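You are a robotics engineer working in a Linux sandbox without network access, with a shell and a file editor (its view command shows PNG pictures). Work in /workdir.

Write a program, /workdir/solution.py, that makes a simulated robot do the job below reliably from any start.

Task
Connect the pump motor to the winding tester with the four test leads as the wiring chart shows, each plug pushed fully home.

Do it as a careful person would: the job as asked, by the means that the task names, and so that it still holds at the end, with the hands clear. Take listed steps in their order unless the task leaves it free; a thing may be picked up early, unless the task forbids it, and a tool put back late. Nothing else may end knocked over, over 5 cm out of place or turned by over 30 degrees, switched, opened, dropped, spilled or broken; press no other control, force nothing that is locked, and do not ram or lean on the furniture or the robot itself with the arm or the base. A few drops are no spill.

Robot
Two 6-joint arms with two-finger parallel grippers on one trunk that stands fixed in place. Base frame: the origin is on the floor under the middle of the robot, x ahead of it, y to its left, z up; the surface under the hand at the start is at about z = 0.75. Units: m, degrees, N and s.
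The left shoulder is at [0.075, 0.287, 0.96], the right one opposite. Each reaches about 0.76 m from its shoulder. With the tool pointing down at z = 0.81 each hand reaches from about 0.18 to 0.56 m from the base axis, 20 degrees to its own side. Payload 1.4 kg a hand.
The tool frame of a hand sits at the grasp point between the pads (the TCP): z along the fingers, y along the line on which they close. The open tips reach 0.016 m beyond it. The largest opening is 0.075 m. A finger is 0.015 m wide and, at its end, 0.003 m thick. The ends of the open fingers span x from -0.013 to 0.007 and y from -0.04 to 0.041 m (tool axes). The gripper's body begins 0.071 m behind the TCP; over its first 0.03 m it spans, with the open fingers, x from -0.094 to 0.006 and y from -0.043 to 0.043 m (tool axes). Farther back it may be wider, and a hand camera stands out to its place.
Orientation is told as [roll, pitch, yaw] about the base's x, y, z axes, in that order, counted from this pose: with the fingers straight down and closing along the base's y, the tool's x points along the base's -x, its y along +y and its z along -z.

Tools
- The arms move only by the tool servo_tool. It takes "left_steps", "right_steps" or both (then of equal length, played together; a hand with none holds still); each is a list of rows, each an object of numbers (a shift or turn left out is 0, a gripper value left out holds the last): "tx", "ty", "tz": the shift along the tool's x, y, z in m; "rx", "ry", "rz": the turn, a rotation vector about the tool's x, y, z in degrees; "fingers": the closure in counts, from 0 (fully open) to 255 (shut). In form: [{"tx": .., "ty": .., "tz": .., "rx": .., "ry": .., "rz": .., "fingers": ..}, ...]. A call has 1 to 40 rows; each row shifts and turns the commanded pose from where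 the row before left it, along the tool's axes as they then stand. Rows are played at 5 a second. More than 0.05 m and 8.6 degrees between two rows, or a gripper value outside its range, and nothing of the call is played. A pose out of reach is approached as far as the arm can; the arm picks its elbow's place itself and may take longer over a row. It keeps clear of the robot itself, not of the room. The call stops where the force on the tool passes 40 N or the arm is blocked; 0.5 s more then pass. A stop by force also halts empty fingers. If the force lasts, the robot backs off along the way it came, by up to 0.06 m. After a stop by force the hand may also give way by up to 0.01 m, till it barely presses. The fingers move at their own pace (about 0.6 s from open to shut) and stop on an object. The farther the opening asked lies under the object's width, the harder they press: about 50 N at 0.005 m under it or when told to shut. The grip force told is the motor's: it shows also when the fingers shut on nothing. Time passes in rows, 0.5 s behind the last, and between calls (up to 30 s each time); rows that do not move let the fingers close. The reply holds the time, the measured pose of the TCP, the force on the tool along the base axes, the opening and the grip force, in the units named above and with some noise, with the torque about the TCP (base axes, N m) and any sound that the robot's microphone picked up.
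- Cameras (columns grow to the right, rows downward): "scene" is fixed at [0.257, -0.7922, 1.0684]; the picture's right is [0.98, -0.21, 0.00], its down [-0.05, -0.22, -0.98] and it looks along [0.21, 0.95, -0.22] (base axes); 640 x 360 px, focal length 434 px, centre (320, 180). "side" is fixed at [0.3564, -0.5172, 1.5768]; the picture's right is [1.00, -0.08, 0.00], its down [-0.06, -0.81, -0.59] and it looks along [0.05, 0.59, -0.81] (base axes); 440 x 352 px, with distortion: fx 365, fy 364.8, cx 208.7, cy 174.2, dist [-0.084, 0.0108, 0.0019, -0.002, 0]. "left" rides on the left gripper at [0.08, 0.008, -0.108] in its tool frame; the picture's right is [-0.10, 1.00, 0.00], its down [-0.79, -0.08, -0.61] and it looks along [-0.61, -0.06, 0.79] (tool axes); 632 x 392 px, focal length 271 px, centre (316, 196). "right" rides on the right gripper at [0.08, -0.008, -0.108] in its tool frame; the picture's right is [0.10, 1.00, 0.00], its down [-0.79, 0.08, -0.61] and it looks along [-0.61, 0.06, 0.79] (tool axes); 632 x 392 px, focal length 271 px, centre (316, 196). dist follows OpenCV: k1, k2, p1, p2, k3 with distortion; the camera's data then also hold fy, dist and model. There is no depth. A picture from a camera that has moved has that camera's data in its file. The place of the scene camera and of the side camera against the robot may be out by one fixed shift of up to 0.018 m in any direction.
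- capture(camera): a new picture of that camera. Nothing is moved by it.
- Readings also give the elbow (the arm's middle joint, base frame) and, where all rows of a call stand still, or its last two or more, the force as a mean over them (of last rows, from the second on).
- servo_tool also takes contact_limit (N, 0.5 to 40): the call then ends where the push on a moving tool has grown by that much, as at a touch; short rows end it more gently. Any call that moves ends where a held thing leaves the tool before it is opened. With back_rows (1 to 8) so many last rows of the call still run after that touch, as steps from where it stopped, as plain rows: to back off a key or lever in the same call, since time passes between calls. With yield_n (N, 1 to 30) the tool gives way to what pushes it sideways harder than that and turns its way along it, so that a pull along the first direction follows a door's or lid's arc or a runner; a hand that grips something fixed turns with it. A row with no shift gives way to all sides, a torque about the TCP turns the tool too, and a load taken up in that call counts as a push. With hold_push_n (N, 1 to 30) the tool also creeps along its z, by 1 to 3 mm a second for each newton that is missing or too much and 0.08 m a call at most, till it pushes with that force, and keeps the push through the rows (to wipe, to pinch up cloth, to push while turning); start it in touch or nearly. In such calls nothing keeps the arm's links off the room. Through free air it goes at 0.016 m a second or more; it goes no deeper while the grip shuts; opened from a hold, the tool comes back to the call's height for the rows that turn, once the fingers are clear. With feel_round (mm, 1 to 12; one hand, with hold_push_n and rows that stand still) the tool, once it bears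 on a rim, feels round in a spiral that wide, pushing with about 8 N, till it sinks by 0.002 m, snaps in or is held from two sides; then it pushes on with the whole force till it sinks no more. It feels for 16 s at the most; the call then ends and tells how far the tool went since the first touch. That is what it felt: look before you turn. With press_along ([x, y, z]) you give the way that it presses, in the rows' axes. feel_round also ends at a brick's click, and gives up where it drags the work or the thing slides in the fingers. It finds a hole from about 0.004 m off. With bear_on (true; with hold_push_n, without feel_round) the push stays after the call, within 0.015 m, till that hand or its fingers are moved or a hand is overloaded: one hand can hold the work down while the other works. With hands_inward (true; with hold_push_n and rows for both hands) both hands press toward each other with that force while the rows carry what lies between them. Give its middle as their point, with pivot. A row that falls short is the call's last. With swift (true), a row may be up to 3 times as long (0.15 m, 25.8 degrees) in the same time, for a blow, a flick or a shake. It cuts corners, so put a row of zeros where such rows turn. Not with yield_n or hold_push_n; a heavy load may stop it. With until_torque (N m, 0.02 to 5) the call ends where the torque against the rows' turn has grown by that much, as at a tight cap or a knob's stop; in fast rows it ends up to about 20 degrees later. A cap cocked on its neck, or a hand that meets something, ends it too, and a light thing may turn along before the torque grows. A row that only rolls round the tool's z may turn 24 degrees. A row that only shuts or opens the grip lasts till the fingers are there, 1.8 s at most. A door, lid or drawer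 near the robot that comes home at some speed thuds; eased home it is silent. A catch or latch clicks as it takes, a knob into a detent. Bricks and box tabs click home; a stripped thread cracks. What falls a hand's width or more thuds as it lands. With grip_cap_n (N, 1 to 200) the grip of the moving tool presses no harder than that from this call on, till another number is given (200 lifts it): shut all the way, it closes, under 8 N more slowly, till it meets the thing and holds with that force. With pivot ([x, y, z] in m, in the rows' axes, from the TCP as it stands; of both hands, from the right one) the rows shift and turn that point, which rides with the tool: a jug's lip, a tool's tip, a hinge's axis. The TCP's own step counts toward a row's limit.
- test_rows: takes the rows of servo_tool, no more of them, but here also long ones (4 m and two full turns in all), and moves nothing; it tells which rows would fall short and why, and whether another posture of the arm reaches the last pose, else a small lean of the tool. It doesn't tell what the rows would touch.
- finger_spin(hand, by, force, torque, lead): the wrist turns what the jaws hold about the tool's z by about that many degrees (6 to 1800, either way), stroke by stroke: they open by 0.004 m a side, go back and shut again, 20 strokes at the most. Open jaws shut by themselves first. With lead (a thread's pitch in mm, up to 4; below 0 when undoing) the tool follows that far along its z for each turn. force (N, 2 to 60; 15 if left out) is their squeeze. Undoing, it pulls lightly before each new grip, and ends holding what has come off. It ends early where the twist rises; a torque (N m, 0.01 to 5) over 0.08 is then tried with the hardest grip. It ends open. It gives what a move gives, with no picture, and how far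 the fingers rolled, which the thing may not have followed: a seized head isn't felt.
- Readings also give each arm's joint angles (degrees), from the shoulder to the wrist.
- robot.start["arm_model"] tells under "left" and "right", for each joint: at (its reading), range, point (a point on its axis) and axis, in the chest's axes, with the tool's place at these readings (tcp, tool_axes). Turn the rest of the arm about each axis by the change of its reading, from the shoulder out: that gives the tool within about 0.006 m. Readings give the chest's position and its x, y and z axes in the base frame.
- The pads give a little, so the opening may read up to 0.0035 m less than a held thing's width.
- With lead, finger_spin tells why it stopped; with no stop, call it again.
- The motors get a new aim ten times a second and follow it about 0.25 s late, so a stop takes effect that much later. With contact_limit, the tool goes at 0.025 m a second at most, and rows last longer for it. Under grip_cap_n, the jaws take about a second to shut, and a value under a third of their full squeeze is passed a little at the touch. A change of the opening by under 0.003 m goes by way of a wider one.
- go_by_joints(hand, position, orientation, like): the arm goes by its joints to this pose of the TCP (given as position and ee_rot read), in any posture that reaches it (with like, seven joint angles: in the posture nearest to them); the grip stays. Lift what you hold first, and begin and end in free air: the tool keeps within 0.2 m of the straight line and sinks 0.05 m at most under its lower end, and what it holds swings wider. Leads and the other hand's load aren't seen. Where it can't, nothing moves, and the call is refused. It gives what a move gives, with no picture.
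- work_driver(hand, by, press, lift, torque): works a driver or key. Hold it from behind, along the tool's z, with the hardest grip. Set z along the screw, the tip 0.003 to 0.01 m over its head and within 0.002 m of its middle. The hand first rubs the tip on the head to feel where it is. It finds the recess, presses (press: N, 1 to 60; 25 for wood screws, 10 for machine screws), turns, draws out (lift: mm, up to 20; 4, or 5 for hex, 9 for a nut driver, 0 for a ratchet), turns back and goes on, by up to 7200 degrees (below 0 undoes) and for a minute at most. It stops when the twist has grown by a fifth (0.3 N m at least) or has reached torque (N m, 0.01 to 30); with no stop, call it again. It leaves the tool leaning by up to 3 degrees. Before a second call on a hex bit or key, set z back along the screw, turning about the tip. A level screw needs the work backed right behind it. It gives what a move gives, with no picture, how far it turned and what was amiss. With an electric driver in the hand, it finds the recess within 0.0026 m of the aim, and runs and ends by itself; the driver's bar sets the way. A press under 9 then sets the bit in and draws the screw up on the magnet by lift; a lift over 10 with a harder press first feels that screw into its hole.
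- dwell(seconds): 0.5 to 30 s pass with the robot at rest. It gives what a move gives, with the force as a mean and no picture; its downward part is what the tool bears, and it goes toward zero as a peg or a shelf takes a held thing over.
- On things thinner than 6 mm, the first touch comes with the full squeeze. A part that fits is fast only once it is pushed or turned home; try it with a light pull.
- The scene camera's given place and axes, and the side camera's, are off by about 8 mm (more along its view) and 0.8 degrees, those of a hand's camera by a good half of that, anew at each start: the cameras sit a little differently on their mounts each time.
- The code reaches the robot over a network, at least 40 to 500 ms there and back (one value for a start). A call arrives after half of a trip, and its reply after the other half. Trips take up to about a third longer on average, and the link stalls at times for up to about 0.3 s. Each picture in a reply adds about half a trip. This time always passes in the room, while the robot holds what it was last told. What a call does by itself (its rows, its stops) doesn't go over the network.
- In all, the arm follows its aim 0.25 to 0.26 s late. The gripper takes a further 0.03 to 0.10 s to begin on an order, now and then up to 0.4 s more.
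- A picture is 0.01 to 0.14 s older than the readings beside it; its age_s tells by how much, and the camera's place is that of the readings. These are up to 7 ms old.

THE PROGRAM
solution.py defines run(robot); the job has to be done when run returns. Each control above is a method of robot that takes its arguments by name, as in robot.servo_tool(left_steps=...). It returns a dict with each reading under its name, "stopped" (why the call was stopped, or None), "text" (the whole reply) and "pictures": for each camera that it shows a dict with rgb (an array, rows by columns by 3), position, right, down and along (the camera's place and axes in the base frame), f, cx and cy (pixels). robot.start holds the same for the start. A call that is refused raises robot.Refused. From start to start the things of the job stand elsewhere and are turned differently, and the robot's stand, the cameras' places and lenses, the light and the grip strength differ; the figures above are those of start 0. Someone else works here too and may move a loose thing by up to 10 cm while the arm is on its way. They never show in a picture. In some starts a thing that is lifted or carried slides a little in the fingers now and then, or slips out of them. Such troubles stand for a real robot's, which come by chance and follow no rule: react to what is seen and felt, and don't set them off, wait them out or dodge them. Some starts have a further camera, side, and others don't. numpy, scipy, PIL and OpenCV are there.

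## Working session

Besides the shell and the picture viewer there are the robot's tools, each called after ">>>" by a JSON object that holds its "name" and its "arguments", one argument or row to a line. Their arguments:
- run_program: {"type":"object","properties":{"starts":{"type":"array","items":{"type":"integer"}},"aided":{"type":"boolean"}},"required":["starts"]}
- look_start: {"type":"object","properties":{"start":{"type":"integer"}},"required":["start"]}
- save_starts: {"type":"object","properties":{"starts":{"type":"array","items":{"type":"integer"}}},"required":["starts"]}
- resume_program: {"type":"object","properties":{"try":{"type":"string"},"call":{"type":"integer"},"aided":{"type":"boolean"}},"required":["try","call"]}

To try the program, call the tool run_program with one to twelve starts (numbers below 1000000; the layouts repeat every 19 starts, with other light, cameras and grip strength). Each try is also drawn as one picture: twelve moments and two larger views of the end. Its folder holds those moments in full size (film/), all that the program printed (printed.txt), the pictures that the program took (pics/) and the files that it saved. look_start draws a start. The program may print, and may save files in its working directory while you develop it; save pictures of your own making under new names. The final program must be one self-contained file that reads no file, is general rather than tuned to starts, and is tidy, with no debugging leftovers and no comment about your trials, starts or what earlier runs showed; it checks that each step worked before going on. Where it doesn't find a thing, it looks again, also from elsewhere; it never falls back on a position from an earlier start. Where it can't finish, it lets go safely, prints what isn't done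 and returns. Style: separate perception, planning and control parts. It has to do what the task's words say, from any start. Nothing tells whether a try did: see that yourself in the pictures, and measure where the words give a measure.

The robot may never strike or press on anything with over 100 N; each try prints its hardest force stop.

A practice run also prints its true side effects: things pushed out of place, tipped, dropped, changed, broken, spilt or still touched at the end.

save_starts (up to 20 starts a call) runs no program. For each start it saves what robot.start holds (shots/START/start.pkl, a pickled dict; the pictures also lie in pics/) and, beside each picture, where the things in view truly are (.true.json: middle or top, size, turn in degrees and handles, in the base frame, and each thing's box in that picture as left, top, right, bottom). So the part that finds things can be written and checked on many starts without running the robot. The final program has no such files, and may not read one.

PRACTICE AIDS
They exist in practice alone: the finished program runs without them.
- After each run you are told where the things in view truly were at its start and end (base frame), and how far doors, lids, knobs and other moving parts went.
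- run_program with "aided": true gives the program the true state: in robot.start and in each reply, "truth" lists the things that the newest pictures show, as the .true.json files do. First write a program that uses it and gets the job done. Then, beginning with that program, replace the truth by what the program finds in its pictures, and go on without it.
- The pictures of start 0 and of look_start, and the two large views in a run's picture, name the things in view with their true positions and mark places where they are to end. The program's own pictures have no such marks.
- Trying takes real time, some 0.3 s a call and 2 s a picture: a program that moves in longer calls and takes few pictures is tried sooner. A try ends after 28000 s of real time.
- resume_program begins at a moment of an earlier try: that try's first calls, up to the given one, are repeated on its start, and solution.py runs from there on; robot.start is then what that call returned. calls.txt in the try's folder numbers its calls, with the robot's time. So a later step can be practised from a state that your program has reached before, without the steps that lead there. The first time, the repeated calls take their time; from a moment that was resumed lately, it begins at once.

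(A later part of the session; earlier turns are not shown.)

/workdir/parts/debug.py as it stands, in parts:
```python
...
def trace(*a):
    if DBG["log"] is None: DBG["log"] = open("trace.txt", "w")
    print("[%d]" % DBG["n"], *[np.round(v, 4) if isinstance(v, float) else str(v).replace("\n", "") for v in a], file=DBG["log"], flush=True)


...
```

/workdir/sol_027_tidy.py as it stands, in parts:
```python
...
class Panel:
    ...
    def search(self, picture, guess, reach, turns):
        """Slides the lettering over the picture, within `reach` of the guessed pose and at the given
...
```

>>> {"name": "run_program", "arguments": {
  "starts": [412,413,414,415,416,417,418,423,424,426,432,434],
  "aided": false
}}

```text
start 412: the program ran to its end; ended at 601 s after 379 calls; force stops 0; side effects: none; picture: runs/028_start412/film.png
truly, at the start (base frame, m): red test lead middle [0.342, 0.156, 0.753]; red test plug middle [0.31, -0.007, 0.756], turned 177.0 degrees; red test plug middle [0.354, -0.009, 0.756], turned 177.0 degrees; blue test lead middle [0.387, -0.274, 0.753]; blue test plug middle [0.315, -0.125, 0.756], turned 18.0 degrees; blue test plug middle [0.357, -0.112, 0.756], turned 18.0 degrees; yellow test lead middle [0.431, 0.118, 0.753]; yellow test plug middle [0.403, -0.046, 0.756], turned 178.0 degrees; yellow test plug middle [0.447, -0.047, 0.756], turned 178.0 degrees; green test lead middle [0.466, -0.416, 0.753]; green test plug middle [0.419, -0.257, 0.757], turned 8.0 degrees; green test plug middle [0.461, -0.25, 0.756], turned 10.0 degrees
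truly, at the end (base frame, m): red test lead middle [0.545, -0.059, 0.822]; red test plug middle [0.559, -0.19, 0.816], turned 23.0 degrees; red test plug middle [0.552, 0.03, 0.808], turned 89.0 degrees; blue test lead middle [0.527, -0.087, 0.827]; blue test plug middle [0.552, 0.11, 0.808], turned 87.0 degrees; blue test plug middle [0.559, -0.23, 0.816], turned 90.0 degrees; yellow test lead middle [0.531, -0.093, 0.82]; yellow test plug middle [0.552, -0.01, 0.808], turned 88.0 degrees; yellow test plug middle [0.559, -0.27, 0.816], turned 61.0 degrees; green test lead middle [0.555, -0.118, 0.847]; green test plug middle [0.552, 0.07, 0.808], turned -103.0 degrees; green test plug middle [0.559, -0.31, 0.816], turned -154.0 degrees

start 413: the program ran to its end; ended at 978 s after 517 calls; force stops 0; side effects: none; picture: runs/028_start413/film.png
truly, at the start (base frame, m): red test lead middle [0.361, 0.249, 0.753]; red test plug middle [0.375, 0.104, 0.756], turned 171.0 degrees; red test plug middle [0.418, 0.097, 0.756], turned 171.0 degrees; blue test lead middle [0.348, -0.139, 0.753]; blue test plug middle [0.319, 0.027, 0.756], turned 3.0 degrees; blue test plug middle [0.364, 0.023, 0.756], turned -4.0 degrees; yellow test lead middle [0.452, 0.332, 0.753]; yellow test plug middle [0.393, 0.177, 0.756], turned 167.0 degrees; yellow test plug middle [0.436, 0.166, 0.756], turned 167.0 degrees; green test lead middle [0.41, -0.188, 0.753]; green test plug middle [0.431, -0.026, 0.756], turned -12.0 degrees; green test plug middle [0.475, -0.034, 0.756], turned -20.0 degrees
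truly, at the end (base frame, m): red test lead middle [0.625, 0.126, 0.843]; red test plug middle [0.559, 0.01, 0.816], turned 120.0 degrees; red test plug middle [0.552, 0.23, 0.808], turned 83.0 degrees; blue test lead middle [0.543, 0.091, 0.84]; blue test plug middle [0.559, -0.03, 0.816], turned 90.0 degrees; blue test plug middle [0.552, 0.31, 0.808], turned 32.0 degrees; yellow test lead middle [0.536, 0.06, 0.831]; yellow test plug middle [0.559, -0.07, 0.816], turned -43.0 degrees; yellow test plug middle [0.552, 0.19, 0.808], turned 29.0 degrees; green test lead middle [0.535, 0.064, 0.826]; green test plug middle [0.559, -0.11, 0.816], turned 81.0 degrees; green test plug middle [0.552, 0.27, 0.809], turned 59.0 degrees

start 414: the program ran to its end; ended at 793 s after 386 calls; force stops 1, the hardest at 43 N; side effects: none; picture: runs/028_start414/film.png
truly, at the start (base frame, m): red test lead middle [0.36, 0.216, 0.753]; red test plug middle [0.347, 0.055, 0.756], turned 175.0 degrees; red test plug middle [0.391, 0.051, 0.756], turned 175.0 degrees; blue test lead middle [0.324, -0.262, 0.752]; blue test plug middle [0.325, -0.096, 0.756], turned -8.0 degrees; blue test plug middle [0.369, -0.102, 0.756], turned -8.0 degrees; yellow test lead middle [0.42, 0.316, 0.753]; yellow test plug middle [0.394, 0.153, 0.756], turned 179.0 degrees; yellow test plug middle [0.438, 0.152, 0.756], turned 179.0 degrees; green test lead middle [0.451, -0.214, 0.753]; green test plug middle [0.421, -0.065, 0.756], turned 25.0 degrees; green test plug middle [0.461, -0.047, 0.756], turned 25.0 degrees
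truly, at the end (base frame, m): red test lead middle [0.547, 0.073, 0.811]; red test plug middle [0.559, -0.04, 0.816], turned -124.0 degrees; red test plug middle [0.552, 0.18, 0.808], turned 93.0 degrees; blue test lead middle [0.549, 0.048, 0.85]; blue test plug middle [0.559, -0.08, 0.816], turned 88.0 degrees; blue test plug middle [0.552, 0.259, 0.808], turned 116.0 degrees; yellow test lead middle [0.534, 0.058, 0.824]; yellow test plug middle [0.559, -0.12, 0.816], turned 33.0 degrees; yellow test plug middle [0.552, 0.14, 0.808], turned 91.0 degrees; green test lead middle [0.541, 0.013, 0.841]; green test plug middle [0.559, -0.16, 0.816], turned 87.0 degrees; green test plug middle [0.552, 0.22, 0.808], turned 91.0 degrees

start 415: the program ran to its end; ended at 751 s after 445 calls; force stops 0; side effects: none; picture: runs/028_start415/film.png
truly, at the start (base frame, m): red test lead middle [0.396, 0.214, 0.754]; red test plug middle [0.319, 0.071, 0.756], turned 173.0 degrees; red test plug middle [0.365, 0.05, 0.757], turned 163.0 degrees; blue test lead middle [0.389, -0.308, 0.753]; blue test plug middle [0.328, -0.154, 0.756], turned 14.0 degrees; blue test plug middle [0.371, -0.144, 0.756], turned 11.0 degrees; yellow test lead middle [0.373, 0.21, 0.754]; yellow test plug middle [0.413, 0.047, 0.756], turned -157.0 degrees; yellow test plug middle [0.452, 0.067, 0.757], turned -158.0 degrees; green test lead middle [0.445, -0.313, 0.753]; green test plug middle [0.42, -0.151, 0.756], turned 10.0 degrees; green test plug middle [0.464, -0.148, 0.756], turned 0.0 degrees
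truly, at the end (base frame, m): red test lead middle [0.564, 0.02, 0.825]; red test plug middle [0.559, -0.09, 0.816], turned -151.0 degrees; red test plug middle [0.552, 0.13, 0.808], turned -26.0 degrees; blue test lead middle [0.585, 0.021, 0.848]; blue test plug middle [0.559, -0.13, 0.816], turned -29.0 degrees; blue test plug middle [0.552, 0.21, 0.809], turned 34.0 degrees; yellow test lead middle [0.545, -0.059, 0.809]; yellow test plug middle [0.559, -0.17, 0.816], turned -163.0 degrees; yellow test plug middle [0.552, 0.09, 0.808], turned -35.0 degrees; green test lead middle [0.542, -0.043, 0.832]; green test plug middle [0.559, -0.21, 0.816], turned 124.0 degrees; green test plug middle [0.552, 0.17, 0.808], turned -19.0 degrees

start 416: the program ran to its end; ended at 1005 s after 455 calls; force stops 1, the hardest at 40 N; side effects: none; picture: runs/028_start416/film.png
truly, at the start (base frame, m): red test lead middle [0.393, 0.163, 0.753]; red test plug middle [0.318, 0.016, 0.756], turned 161.0 degrees; red test plug middle [0.359, 0.001, 0.756], turned 161.0 degrees; blue test lead middle [0.277, -0.339, 0.744]; blue test plug middle [0.327, -0.182, 0.756], turned -26.0 degrees; blue test plug middle [0.367, -0.201, 0.756], turned -26.0 degrees; yellow test lead middle [0.35, 0.084, 0.753]; yellow test plug middle [0.315, -0.073, 0.756], turned 173.0 degrees; yellow test plug middle [0.358, -0.079, 0.756], turned 173.0 degrees; green test lead middle [0.417, -0.233, 0.753]; green test plug middle [0.405, -0.065, 0.756], turned -15.0 degrees; green test plug middle [0.447, -0.077, 0.756], turned -15.0 degrees
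truly, at the end (base frame, m): red test lead middle [0.617, -0.031, 0.832]; red test plug middle [0.559, -0.14, 0.816], turned -30.0 degrees; red test plug middle [0.552, 0.08, 0.808], turned 82.0 degrees; blue test lead middle [0.54, -0.04, 0.841]; blue test plug middle [0.559, -0.18, 0.816], turned 85.0 degrees; blue test plug middle [0.552, 0.16, 0.808], turned 78.0 degrees; yellow test lead middle [0.517, -0.074, 0.814]; yellow test plug middle [0.559, -0.22, 0.816], turned 35.0 degrees; yellow test plug middle [0.552, 0.04, 0.808], turned -43.0 degrees; green test lead middle [0.536, -0.103, 0.843]; green test plug middle [0.559, -0.26, 0.816], turned 88.0 degrees; green test plug middle [0.552, 0.12, 0.808], turned -104.0 degrees

start 417: the program ran to its end; ended at 557 s after 338 calls; force stops 0; side effects: none; picture: runs/028_start417/film.png
truly, at the start (base frame, m): red test lead middle [0.322, 0.164, 0.753]; red test plug middle [0.274, 0.019, 0.756], turned 150.0 degrees; red test plug middle [0.312, -0.003, 0.756], turned 150.0 degrees; blue test lead middle [0.283, -0.288, 0.753]; blue test plug middle [0.27, -0.123, 0.756], turned -3.0 degrees; blue test plug middle [0.314, -0.125, 0.756], turned -3.0 degrees; yellow test lead middle [0.38, 0.223, 0.753]; yellow test plug middle [0.351, 0.063, 0.756], turned 169.0 degrees; yellow test plug middle [0.394, 0.055, 0.756], turned 169.0 degrees; green test lead middle [0.422, -0.282, 0.753]; green test plug middle [0.384, -0.141, 0.756], turned 34.0 degrees; green test plug middle [0.42, -0.117, 0.756], turned 34.0 degrees
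truly, at the end (base frame, m): red test lead middle [0.483, 0.041, 0.818]; red test plug middle [0.502, 0.13, 0.808], turned 91.0 degrees; red test plug middle [0.509, -0.09, 0.816], turned 91.0 degrees; blue test lead middle [0.484, 0.011, 0.827]; blue test plug middle [0.502, 0.21, 0.808], turned 166.0 degrees; blue test plug middle [0.509, -0.13, 0.816], turned 88.0 degrees; yellow test lead middle [0.489, 0.006, 0.822]; yellow test plug middle [0.502, 0.09, 0.808], turned 91.0 degrees; yellow test plug middle [0.509, -0.169, 0.816], turned 120.0 degrees; green test lead middle [0.478, -0.043, 0.828]; green test plug middle [0.502, 0.17, 0.808], turned 75.0 degrees; green test plug middle [0.509, -0.21, 0.816], turned 88.0 degrees

start 418: the program ran to its end; ended at 706 s after 362 calls; force stops 1, the hardest at 41 N; side effects: none; picture: runs/028_start418/film.png
truly, at the start (base frame, m): red test lead middle [0.283, 0.211, 0.749]; red test plug middle [0.314, 0.048, 0.757], turned -162.0 degrees; red test plug middle [0.355, 0.062, 0.756], turned -162.0 degrees; blue test lead middle [0.351, -0.291, 0.753]; blue test plug middle [0.309, -0.131, 0.756], turned 7.0 degrees; blue test plug middle [0.353, -0.126, 0.756], turned 7.0 degrees; yellow test lead middle [0.437, 0.253, 0.753]; yellow test plug middle [0.417, 0.088, 0.756], turned -179.0 degrees; yellow test plug middle [0.461, 0.089, 0.756], turned -179.0 degrees; green test lead middle [0.402, -0.188, 0.753]; green test plug middle [0.404, -0.021, 0.756], turned -30.0 degrees; green test plug middle [0.442, -0.043, 0.756], turned -30.0 degrees
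truly, at the end (base frame, m): red test lead middle [0.551, 0.079, 0.828]; red test plug middle [0.559, -0.04, 0.816], turned -36.0 degrees; red test plug middle [0.552, 0.18, 0.808], turned 120.0 degrees; blue test lead middle [0.552, 0.047, 0.832]; blue test plug middle [0.559, -0.08, 0.816], turned 96.0 degrees; blue test plug middle [0.552, 0.26, 0.808], turned 58.0 degrees; yellow test lead middle [0.549, 0.054, 0.823]; yellow test plug middle [0.552, 0.14, 0.808], turned 91.0 degrees; yellow test plug middle [0.559, -0.119, 0.816], turned 93.0 degrees; green test lead middle [0.544, 0.016, 0.827]; green test plug middle [0.559, -0.16, 0.816], turned 84.0 degrees; green test plug middle [0.552, 0.22, 0.808], turned 89.0 degrees

start 423: the program ran to its end; ended at 1120 s after 623 calls; force stops 0; side effects: none; picture: runs/028_start423/film.png
truly, at the start (base frame, m): red test lead middle [0.357, 0.303, 0.753]; red test plug middle [0.31, 0.143, 0.756], turned 171.0 degrees; red test plug middle [0.351, 0.139, 0.756], turned 175.0 degrees; blue test lead middle [0.444, -0.227, 0.753]; blue test plug middle [0.427, -0.063, 0.756], turned -2.0 degrees; blue test plug middle [0.471, -0.064, 0.756], turned -2.0 degrees; yellow test lead middle [0.389, 0.269, 0.754]; yellow test plug middle [0.394, 0.103, 0.756], turned -171.0 degrees; yellow test plug middle [0.437, 0.111, 0.756], turned -169.0 degrees; green test lead middle [0.422, -0.156, 0.753]; green test plug middle [0.4, 0.008, 0.756], turned -1.0 degrees; green test plug middle [0.444, 0.008, 0.756], turned -1.0 degrees
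truly, at the end (base frame, m): red test lead middle [0.532, 0.168, 0.818]; red test plug middle [0.559, 0.01, 0.816], turned 28.0 degrees; red test plug middle [0.552, 0.231, 0.808], turned 90.0 degrees; blue test lead middle [0.532, 0.114, 0.82]; blue test plug middle [0.552, 0.31, 0.808], turned -95.0 degrees; blue test plug middle [0.559, -0.03, 0.816], turned 89.0 degrees; yellow test lead middle [0.53, 0.095, 0.821]; yellow test plug middle [0.559, -0.07, 0.816], turned 30.0 degrees; yellow test plug middle [0.552, 0.19, 0.808], turned 120.0 degrees; green test lead middle [0.541, 0.058, 0.828]; green test plug middle [0.559, -0.11, 0.817], turned -57.0 degrees; green test plug middle [0.552, 0.27, 0.808], turned 59.0 degrees

start 424: the program ran to its end; ended at 597 s after 385 calls; force stops 0; side effects: none; picture: runs/028_start424/film.png
truly, at the start (base frame, m): red test lead middle [0.345, 0.127, 0.753]; red test plug middle [0.277, -0.022, 0.756], turned 162.0 degrees; red test plug middle [0.316, -0.034, 0.756], turned 177.0 degrees; blue test lead middle [0.273, -0.284, 0.752]; blue test plug middle [0.265, -0.119, 0.756], turned -5.0 degrees; blue test plug middle [0.309, -0.123, 0.756], turned -5.0 degrees; yellow test lead middle [0.392, 0.12, 0.753]; yellow test plug middle [0.363, -0.043, 0.756], turned 174.0 degrees; yellow test plug middle [0.406, -0.044, 0.756], turned 177.0 degrees; green test lead middle [0.38, -0.302, 0.753]; green test plug middle [0.363, -0.137, 0.756], turned -2.0 degrees; green test plug middle [0.407, -0.138, 0.756], turned -2.0 degrees
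truly, at the end (base frame, m): red test lead middle [0.49, -0.031, 0.831]; red test plug middle [0.502, 0.08, 0.808], turned -32.0 degrees; red test plug middle [0.509, -0.14, 0.816], turned -31.0 degrees; blue test lead middle [0.475, -0.034, 0.828]; blue test plug middle [0.502, 0.16, 0.808], turned 147.0 degrees; blue test plug middle [0.509, -0.18, 0.816], turned 90.0 degrees; yellow test lead middle [0.494, -0.057, 0.818]; yellow test plug middle [0.509, -0.22, 0.816], turned -2.0 degrees; yellow test plug middle [0.502, 0.04, 0.808], turned 89.0 degrees; green test lead middle [0.491, -0.088, 0.853]; green test plug middle [0.509, -0.26, 0.816], turned 86.0 degrees; green test plug middle [0.502, 0.12, 0.808], turned 91.0 degrees

start 426: the program ran to its end; ended at 689 s after 415 calls; force stops 0; side effects: none; picture: runs/028_start426/film.png
truly, at the start (base frame, m): red test lead middle [0.329, 0.122, 0.754]; red test plug middle [0.266, -0.03, 0.756], turned 171.0 degrees; red test plug middle [0.308, -0.043, 0.756], turned 164.0 degrees; blue test lead middle [0.31, -0.278, 0.753]; blue test plug middle [0.262, -0.12, 0.756], turned 8.0 degrees; blue test plug middle [0.306, -0.113, 0.756], turned 8.0 degrees; yellow test lead middle [0.296, 0.125, 0.753]; yellow test plug middle [0.367, -0.024, 0.757], turned -144.0 degrees; yellow test plug middle [0.41, 0.003, 0.757], turned -146.0 degrees; green test lead middle [0.333, -0.406, 0.753]; green test plug middle [0.357, -0.241, 0.757], turned -15.0 degrees; green test plug middle [0.399, -0.254, 0.756], turned -16.0 degrees
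truly, at the end (base frame, m): red test lead middle [0.552, -0.028, 0.833]; red test plug middle [0.502, 0.08, 0.808], turned -34.0 degrees; red test plug middle [0.509, -0.14, 0.816], turned 120.0 degrees; blue test lead middle [0.536, -0.019, 0.852]; blue test plug middle [0.509, -0.18, 0.816], turned 84.0 degrees; blue test plug middle [0.502, 0.16, 0.808], turned 105.0 degrees; yellow test lead middle [0.48, -0.059, 0.818]; yellow test plug middle [0.502, 0.04, 0.808], turned 119.0 degrees; yellow test plug middle [0.509, -0.22, 0.816], turned 72.0 degrees; green test lead middle [0.489, -0.088, 0.839]; green test plug middle [0.502, 0.12, 0.808], turned -150.0 degrees; green test plug middle [0.509, -0.26, 0.816], turned 59.0 degrees

start 432: the program ran to its end; ended at 833 s after 458 calls; force stops 0; side effects: none; picture: runs/028_start432/film.png
truly, at the start (base frame, m): red test lead middle [0.362, 0.249, 0.753]; red test plug middle [0.375, 0.104, 0.756], turned 171.0 degrees; red test plug middle [0.418, 0.097, 0.756], turned 171.0 degrees; blue test lead middle [0.348, -0.139, 0.753]; blue test plug middle [0.319, 0.027, 0.756], turned 3.0 degrees; blue test plug middle [0.364, 0.022, 0.756], turned -4.0 degrees; yellow test lead middle [0.452, 0.331, 0.753]; yellow test plug middle [0.393, 0.176, 0.756], turned 167.0 degrees; yellow test plug middle [0.436, 0.166, 0.756], turned 167.0 degrees; green test lead middle [0.41, -0.188, 0.753]; green test plug middle [0.431, -0.026, 0.756], turned -12.0 degrees; green test plug middle [0.475, -0.034, 0.756], turned -20.0 degrees
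truly, at the end (base frame, m): red test lead middle [0.519, 0.14, 0.806]; red test plug middle [0.559, 0.01, 0.816], turned 86.0 degrees; red test plug middle [0.552, 0.23, 0.808], turned 91.0 degrees; blue test lead middle [0.548, 0.097, 0.837]; blue test plug middle [0.559, -0.03, 0.816], turned 90.0 degrees; blue test plug middle [0.552, 0.31, 0.808], turned 89.0 degrees; yellow test lead middle [0.517, 0.081, 0.827]; yellow test plug middle [0.559, -0.07, 0.816], turned -122.0 degrees; yellow test plug middle [0.552, 0.19, 0.808], turned -92.0 degrees; green test lead middle [0.542, 0.067, 0.833]; green test plug middle [0.559, -0.11, 0.816], turned 90.0 degrees; green test plug middle [0.552, 0.27, 0.808], turned 57.0 degrees

start 434: the program ran to its end; ended at 807 s after 480 calls; force stops 0; side effects: none; picture: runs/028_start434/film.png
truly, at the start (base frame, m): red test lead middle [0.396, 0.214, 0.754]; red test plug middle [0.319, 0.071, 0.756], turned 173.0 degrees; red test plug middle [0.365, 0.05, 0.757], turned 163.0 degrees; blue test lead middle [0.389, -0.308, 0.753]; blue test plug middle [0.328, -0.154, 0.756], turned 14.0 degrees; blue test plug middle [0.371, -0.144, 0.756], turned 11.0 degrees; yellow test lead middle [0.373, 0.21, 0.754]; yellow test plug middle [0.413, 0.047, 0.756], turned -157.0 degrees; yellow test plug middle [0.452, 0.067, 0.757], turned -158.0 degrees; green test lead middle [0.445, -0.313, 0.753]; green test plug middle [0.42, -0.151, 0.756], turned 10.0 degrees; green test plug middle [0.464, -0.148, 0.756], turned 0.0 degrees
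truly, at the end (base frame, m): red test lead middle [0.609, 0.026, 0.827]; red test plug middle [0.552, 0.13, 0.808], turned -146.0 degrees; red test plug middle [0.559, -0.09, 0.816], turned -30.0 degrees; blue test lead middle [0.551, 0.056, 0.865]; blue test plug middle [0.552, 0.21, 0.808], turned -151.0 degrees; blue test plug middle [0.559, -0.13, 0.816], turned 150.0 degrees; yellow test lead middle [0.553, 0.018, 0.855]; yellow test plug middle [0.552, 0.09, 0.808], turned -146.0 degrees; yellow test plug middle [0.559, -0.17, 0.816], turned -105.0 degrees; green test lead middle [0.535, -0.04, 0.831]; green test plug middle [0.559, -0.21, 0.816], turned -1.0 degrees; green test plug middle [0.552, 0.17, 0.808], turned 39.0 degrees
```

```bash
cd /workdir && cmp solution.py sol_027_tidy.py && cmp solution.py runs/028_start434/solution.py && cmp solution.py runs/027_start400/solution.py && echo same-file; wc -c runs/02[78]_*/printed.txt | tail -3; cat parts/debug.py | head -70
```

```text
same-file
0 runs/028_start432/printed.txt
0 runs/028_start434/printed.txt
0 total


import pickle, time, traceback, sys
np.set_printoptions(precision=4, suppress=True, linewidth=220)
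DBG = {"n": 0, "log": None, "calls": [], "img": 0, "t0": time.time()}


def trace(*a):
    if DBG["log"] is None: DBG["log"] = open("trace.txt", "w")
    print("[%d]" % DBG["n"], *[np.round(v, 4) if isinstance(v, float) else str(v).replace("\n", "") for v in a], file=DBG["log"], flush=True)


def overlay(pictures, plug):
    ims = []
    for p in pictures:
        c = np.clip(p.project(plug_middle(plug)), [70, 70], p.size - 70).astype(int)
        im = p.rgb.copy(); im[~p.free] = im[~p.free] * 0.85 + [25, 0, 25]
        im = cv2.resize(im[c[1] - 70:c[1] + 70, c[0] - 70:c[0] + 70], None, fx=3, fy=3, interpolation=cv2.INTER_CUBIC)
        for hull in PLUG_HULLS[:2] + [prism(0.002, 8, PIN, 0)]:
            uv = (p.project(apply(plug, hull)) - c + 70) * 3 + 1
            cv2.polylines(im, [cv2.convexHull(np.int32(uv * 8))], True, (255, 0, 255), 1, cv2.LINE_8, 3)
        ims.append(im)
    DBG["img"] += 1
    cv2.imwrite("ov_%03d_%d.jpg" % (DBG["n"], DBG["img"]), np.clip(np.hstack(ims)[..., ::-1], 0, 255).astype(np.uint8))


def debug_locate(job):
    try: job.locate()
    except Setback as s: trace("locate failed", s)


class Spy:
    def __init__(s, robot):
        s.robot = robot; s.start = robot.start; s.Refused = robot.Refused
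        DBG["calls"].append(("start", {}, {k: v for k, v in robot.start.items()}))

    def __getattr__(s, name):
        def call(**k):
            r = getattr(s.robot, name)(**k); DBG["n"] += 1
            DBG["calls"].append((name, k, {a: ({c: {x: y for x, y in p.items() if x != "rgb"} for c, p in v.items()} if a == "pictures" else v) for a, v in r.items()}))
            if name == "servo_tool":
                hs = [h for h in HANDS if h + "_steps" in k]
                extra = [l for l in r["text"].split("\n") if not l.startswith(("left", "right", "chest", "clock", "stopped"))]
                trace("  servo", hs, len(k[hs[0] + "_steps"]), {a: b for a, b in k.items() if "steps" not in a and a != "press_along"} or "", "t", r["clock"], [(r[h + "_position"], r[h + "_wrist_force"], r[h + "_finger_gap"]) for h in hs], (r["stopped"] or "")[:100], extra or "")
            elif "truth" in r and "camera" in k:
                now = {(t["name"][0], tuple(t["centre"]), t["yaw"], t["tilt"]) for t in r["truth"] if t["name"].endswith("plug")}
                trace("  capture", k["camera"], sorted(now - DBG.setdefault("seen", set()))); DBG["seen"] |= now
            else:
                trace("  " + name, k)
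            return r
        return call


plain_run = run


def run(robot):
    robot = Spy(robot)
    try:
        plain_run(robot)
    except Exception:
        trace("CRASH", traceback.format_exc()); print("CRASH")
    finally:
        trace("END", time.time() - DBG["t0"], time.process_time())
        pickle.dump(DBG["calls"], open("calls.pkl", "wb"))
```

```bash
cd /workdir && grep -il "stopped\|force limit\|passed 40" runs/02[2-6]_*/printed.txt | head -40; grep -h -i -B3 "stop" runs/026_start312/printed.txt | cut -c1-220 | head -60
```

```text
(no output)
```

View /workdir/runs/028_start423/film.png

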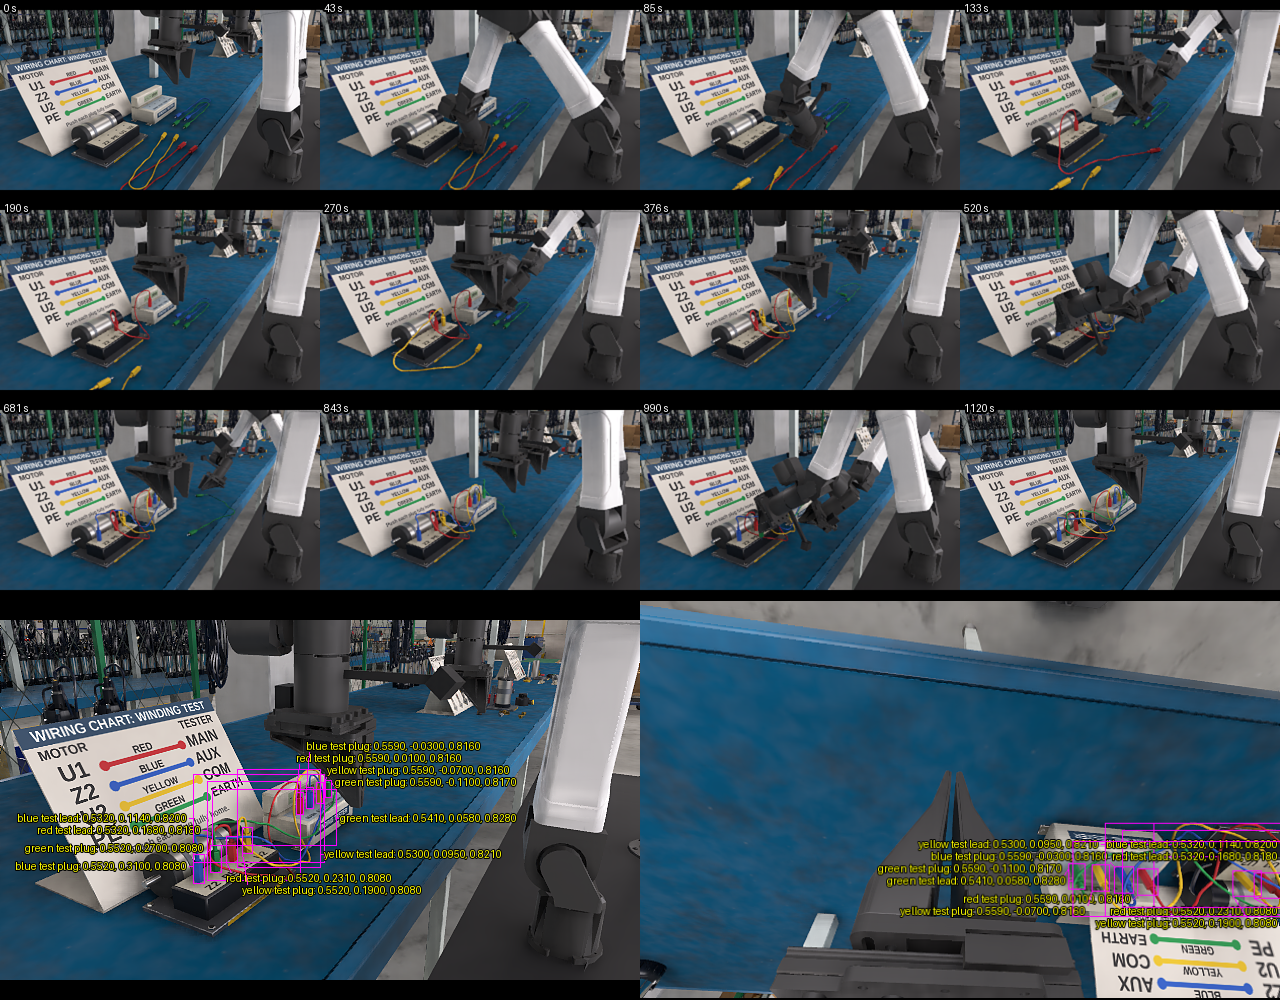

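```bash
cd /workdir && python3 - <<'EOF'
import glob,re,collections
c=collections.Counter()
for f in sorted(glob.glob('runs/02[2-6]_*/trace.txt')):
    L=open(f).read().split('\n')
    for i,l in enumerate(L):
        if '  servo' in l and re.search(r'\)\] +\S',l) and re.search(r'force|block',l.split(')]')[-1]) and 'contact_limit' not in l:
            nxt=next((m.split()[1] for m in L[i+1:i+6] if m and '  servo' not in m and '  capture' not in m),'?')
            prv=next((m.split()[1] for m in L[i-1::-1] if m and '  servo' not in m and '  capture' not in m),'?')
            tail=l.split(')]')[-1]
            if tail.strip().startswith('['): continue
            c[prv,nxt]+=1
            print(f.split('/')[1],l[:7],prv,'->',nxt,'|',re.sub(r'.*t [\d.]+ ','',l)[:190])
print(c)
EOF
```

```text
023_start138 [11]    touch -> SETBACK | N']
024_start218 [78]    touch -> SETBACK | N']
026_start312 [62]    pushed -> pushed | N']
026_start312 [353]   pushed -> pushed | N']
Counter({('touch', 'SETBACK'): 2, ('pushed', 'pushed'): 2})
```

```bash
cd /workdir && sed -n 1,28p solution.py; echo ...; grep -n -i "open(\|imread\|imwrite\|pickle\|truth\|trace\|debug\|print(\|sys\.\|trial\|todo\|layout [0-9]\|start [0-9]" solution.py; echo; grep -n "^# " solution.py | grep -v "====" ; python3 -c "import ast;ast.parse(open('solution.py').read());print('parses')"; wc solution.py
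```

```text
"""Connects the pump motor to the winding tester with the four test leads.

The hands' cameras find the two socket plates, and the arms are calibrated on them. Then each plug is
picked up, brought over its socket while the other hand's camera watches, and pushed in until it is heard
to snap and seen to be home. A step that fails is given up safely and planned anew from a fresh look.
"""

import base64
import contextlib
import itertools
import zlib
from collections import Counter, namedtuple

import cv2
import numpy as np
from scipy import ndimage
from scipy.spatial import cKDTree
from scipy.spatial.transform import Rotation

# ======================================================================================
# Geometry
# ======================================================================================

X, Y, Z = np.eye(3)
HANDS = ("left", "right")
SIDE = {"left": 1, "right": -1}
OTHER = {"left": "right", "right": "left"}

...
2055:        print("Gave up:", setback)
2058:            print(f"Not done: the {colour} lead is not plugged home in {WIRING[colour][device]} on the {device}.")

21:# Geometry
186:# The job and the things it is done with
201:# A plug's frame lies in the middle of its body's front face, with z along the pin.
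205:# Sections of a finger in the tool's frame: z, back x, front x, thickness.
225:# Boxes (low and high corner) in the frame of each device's plate, and in the base frame.
251:# Perception
500:# How far a plug may be from a guess, along and about its axes through a pivot behind its face;
501:# how much of its length is matched; and the largest miss that counts at first.
827:# Planning
835:# Short spans first, so that a finished lead hardly ever hangs low over an empty socket.
844:# Strokes (x, y from a socket, in its plate's frame) with which a pin takes a cable out of the way.
849:# From the top of a plug in its socket, the way on which the other end swings the lead over that device:
850:# forward, to the device's outer side and up.
1302:# Control
1490:# The job
1493:# A plug in a hand, with its pose in the tool's frame as it was gripped and as it was last seen.
parses
  2058  12675 106716 solution.py
```

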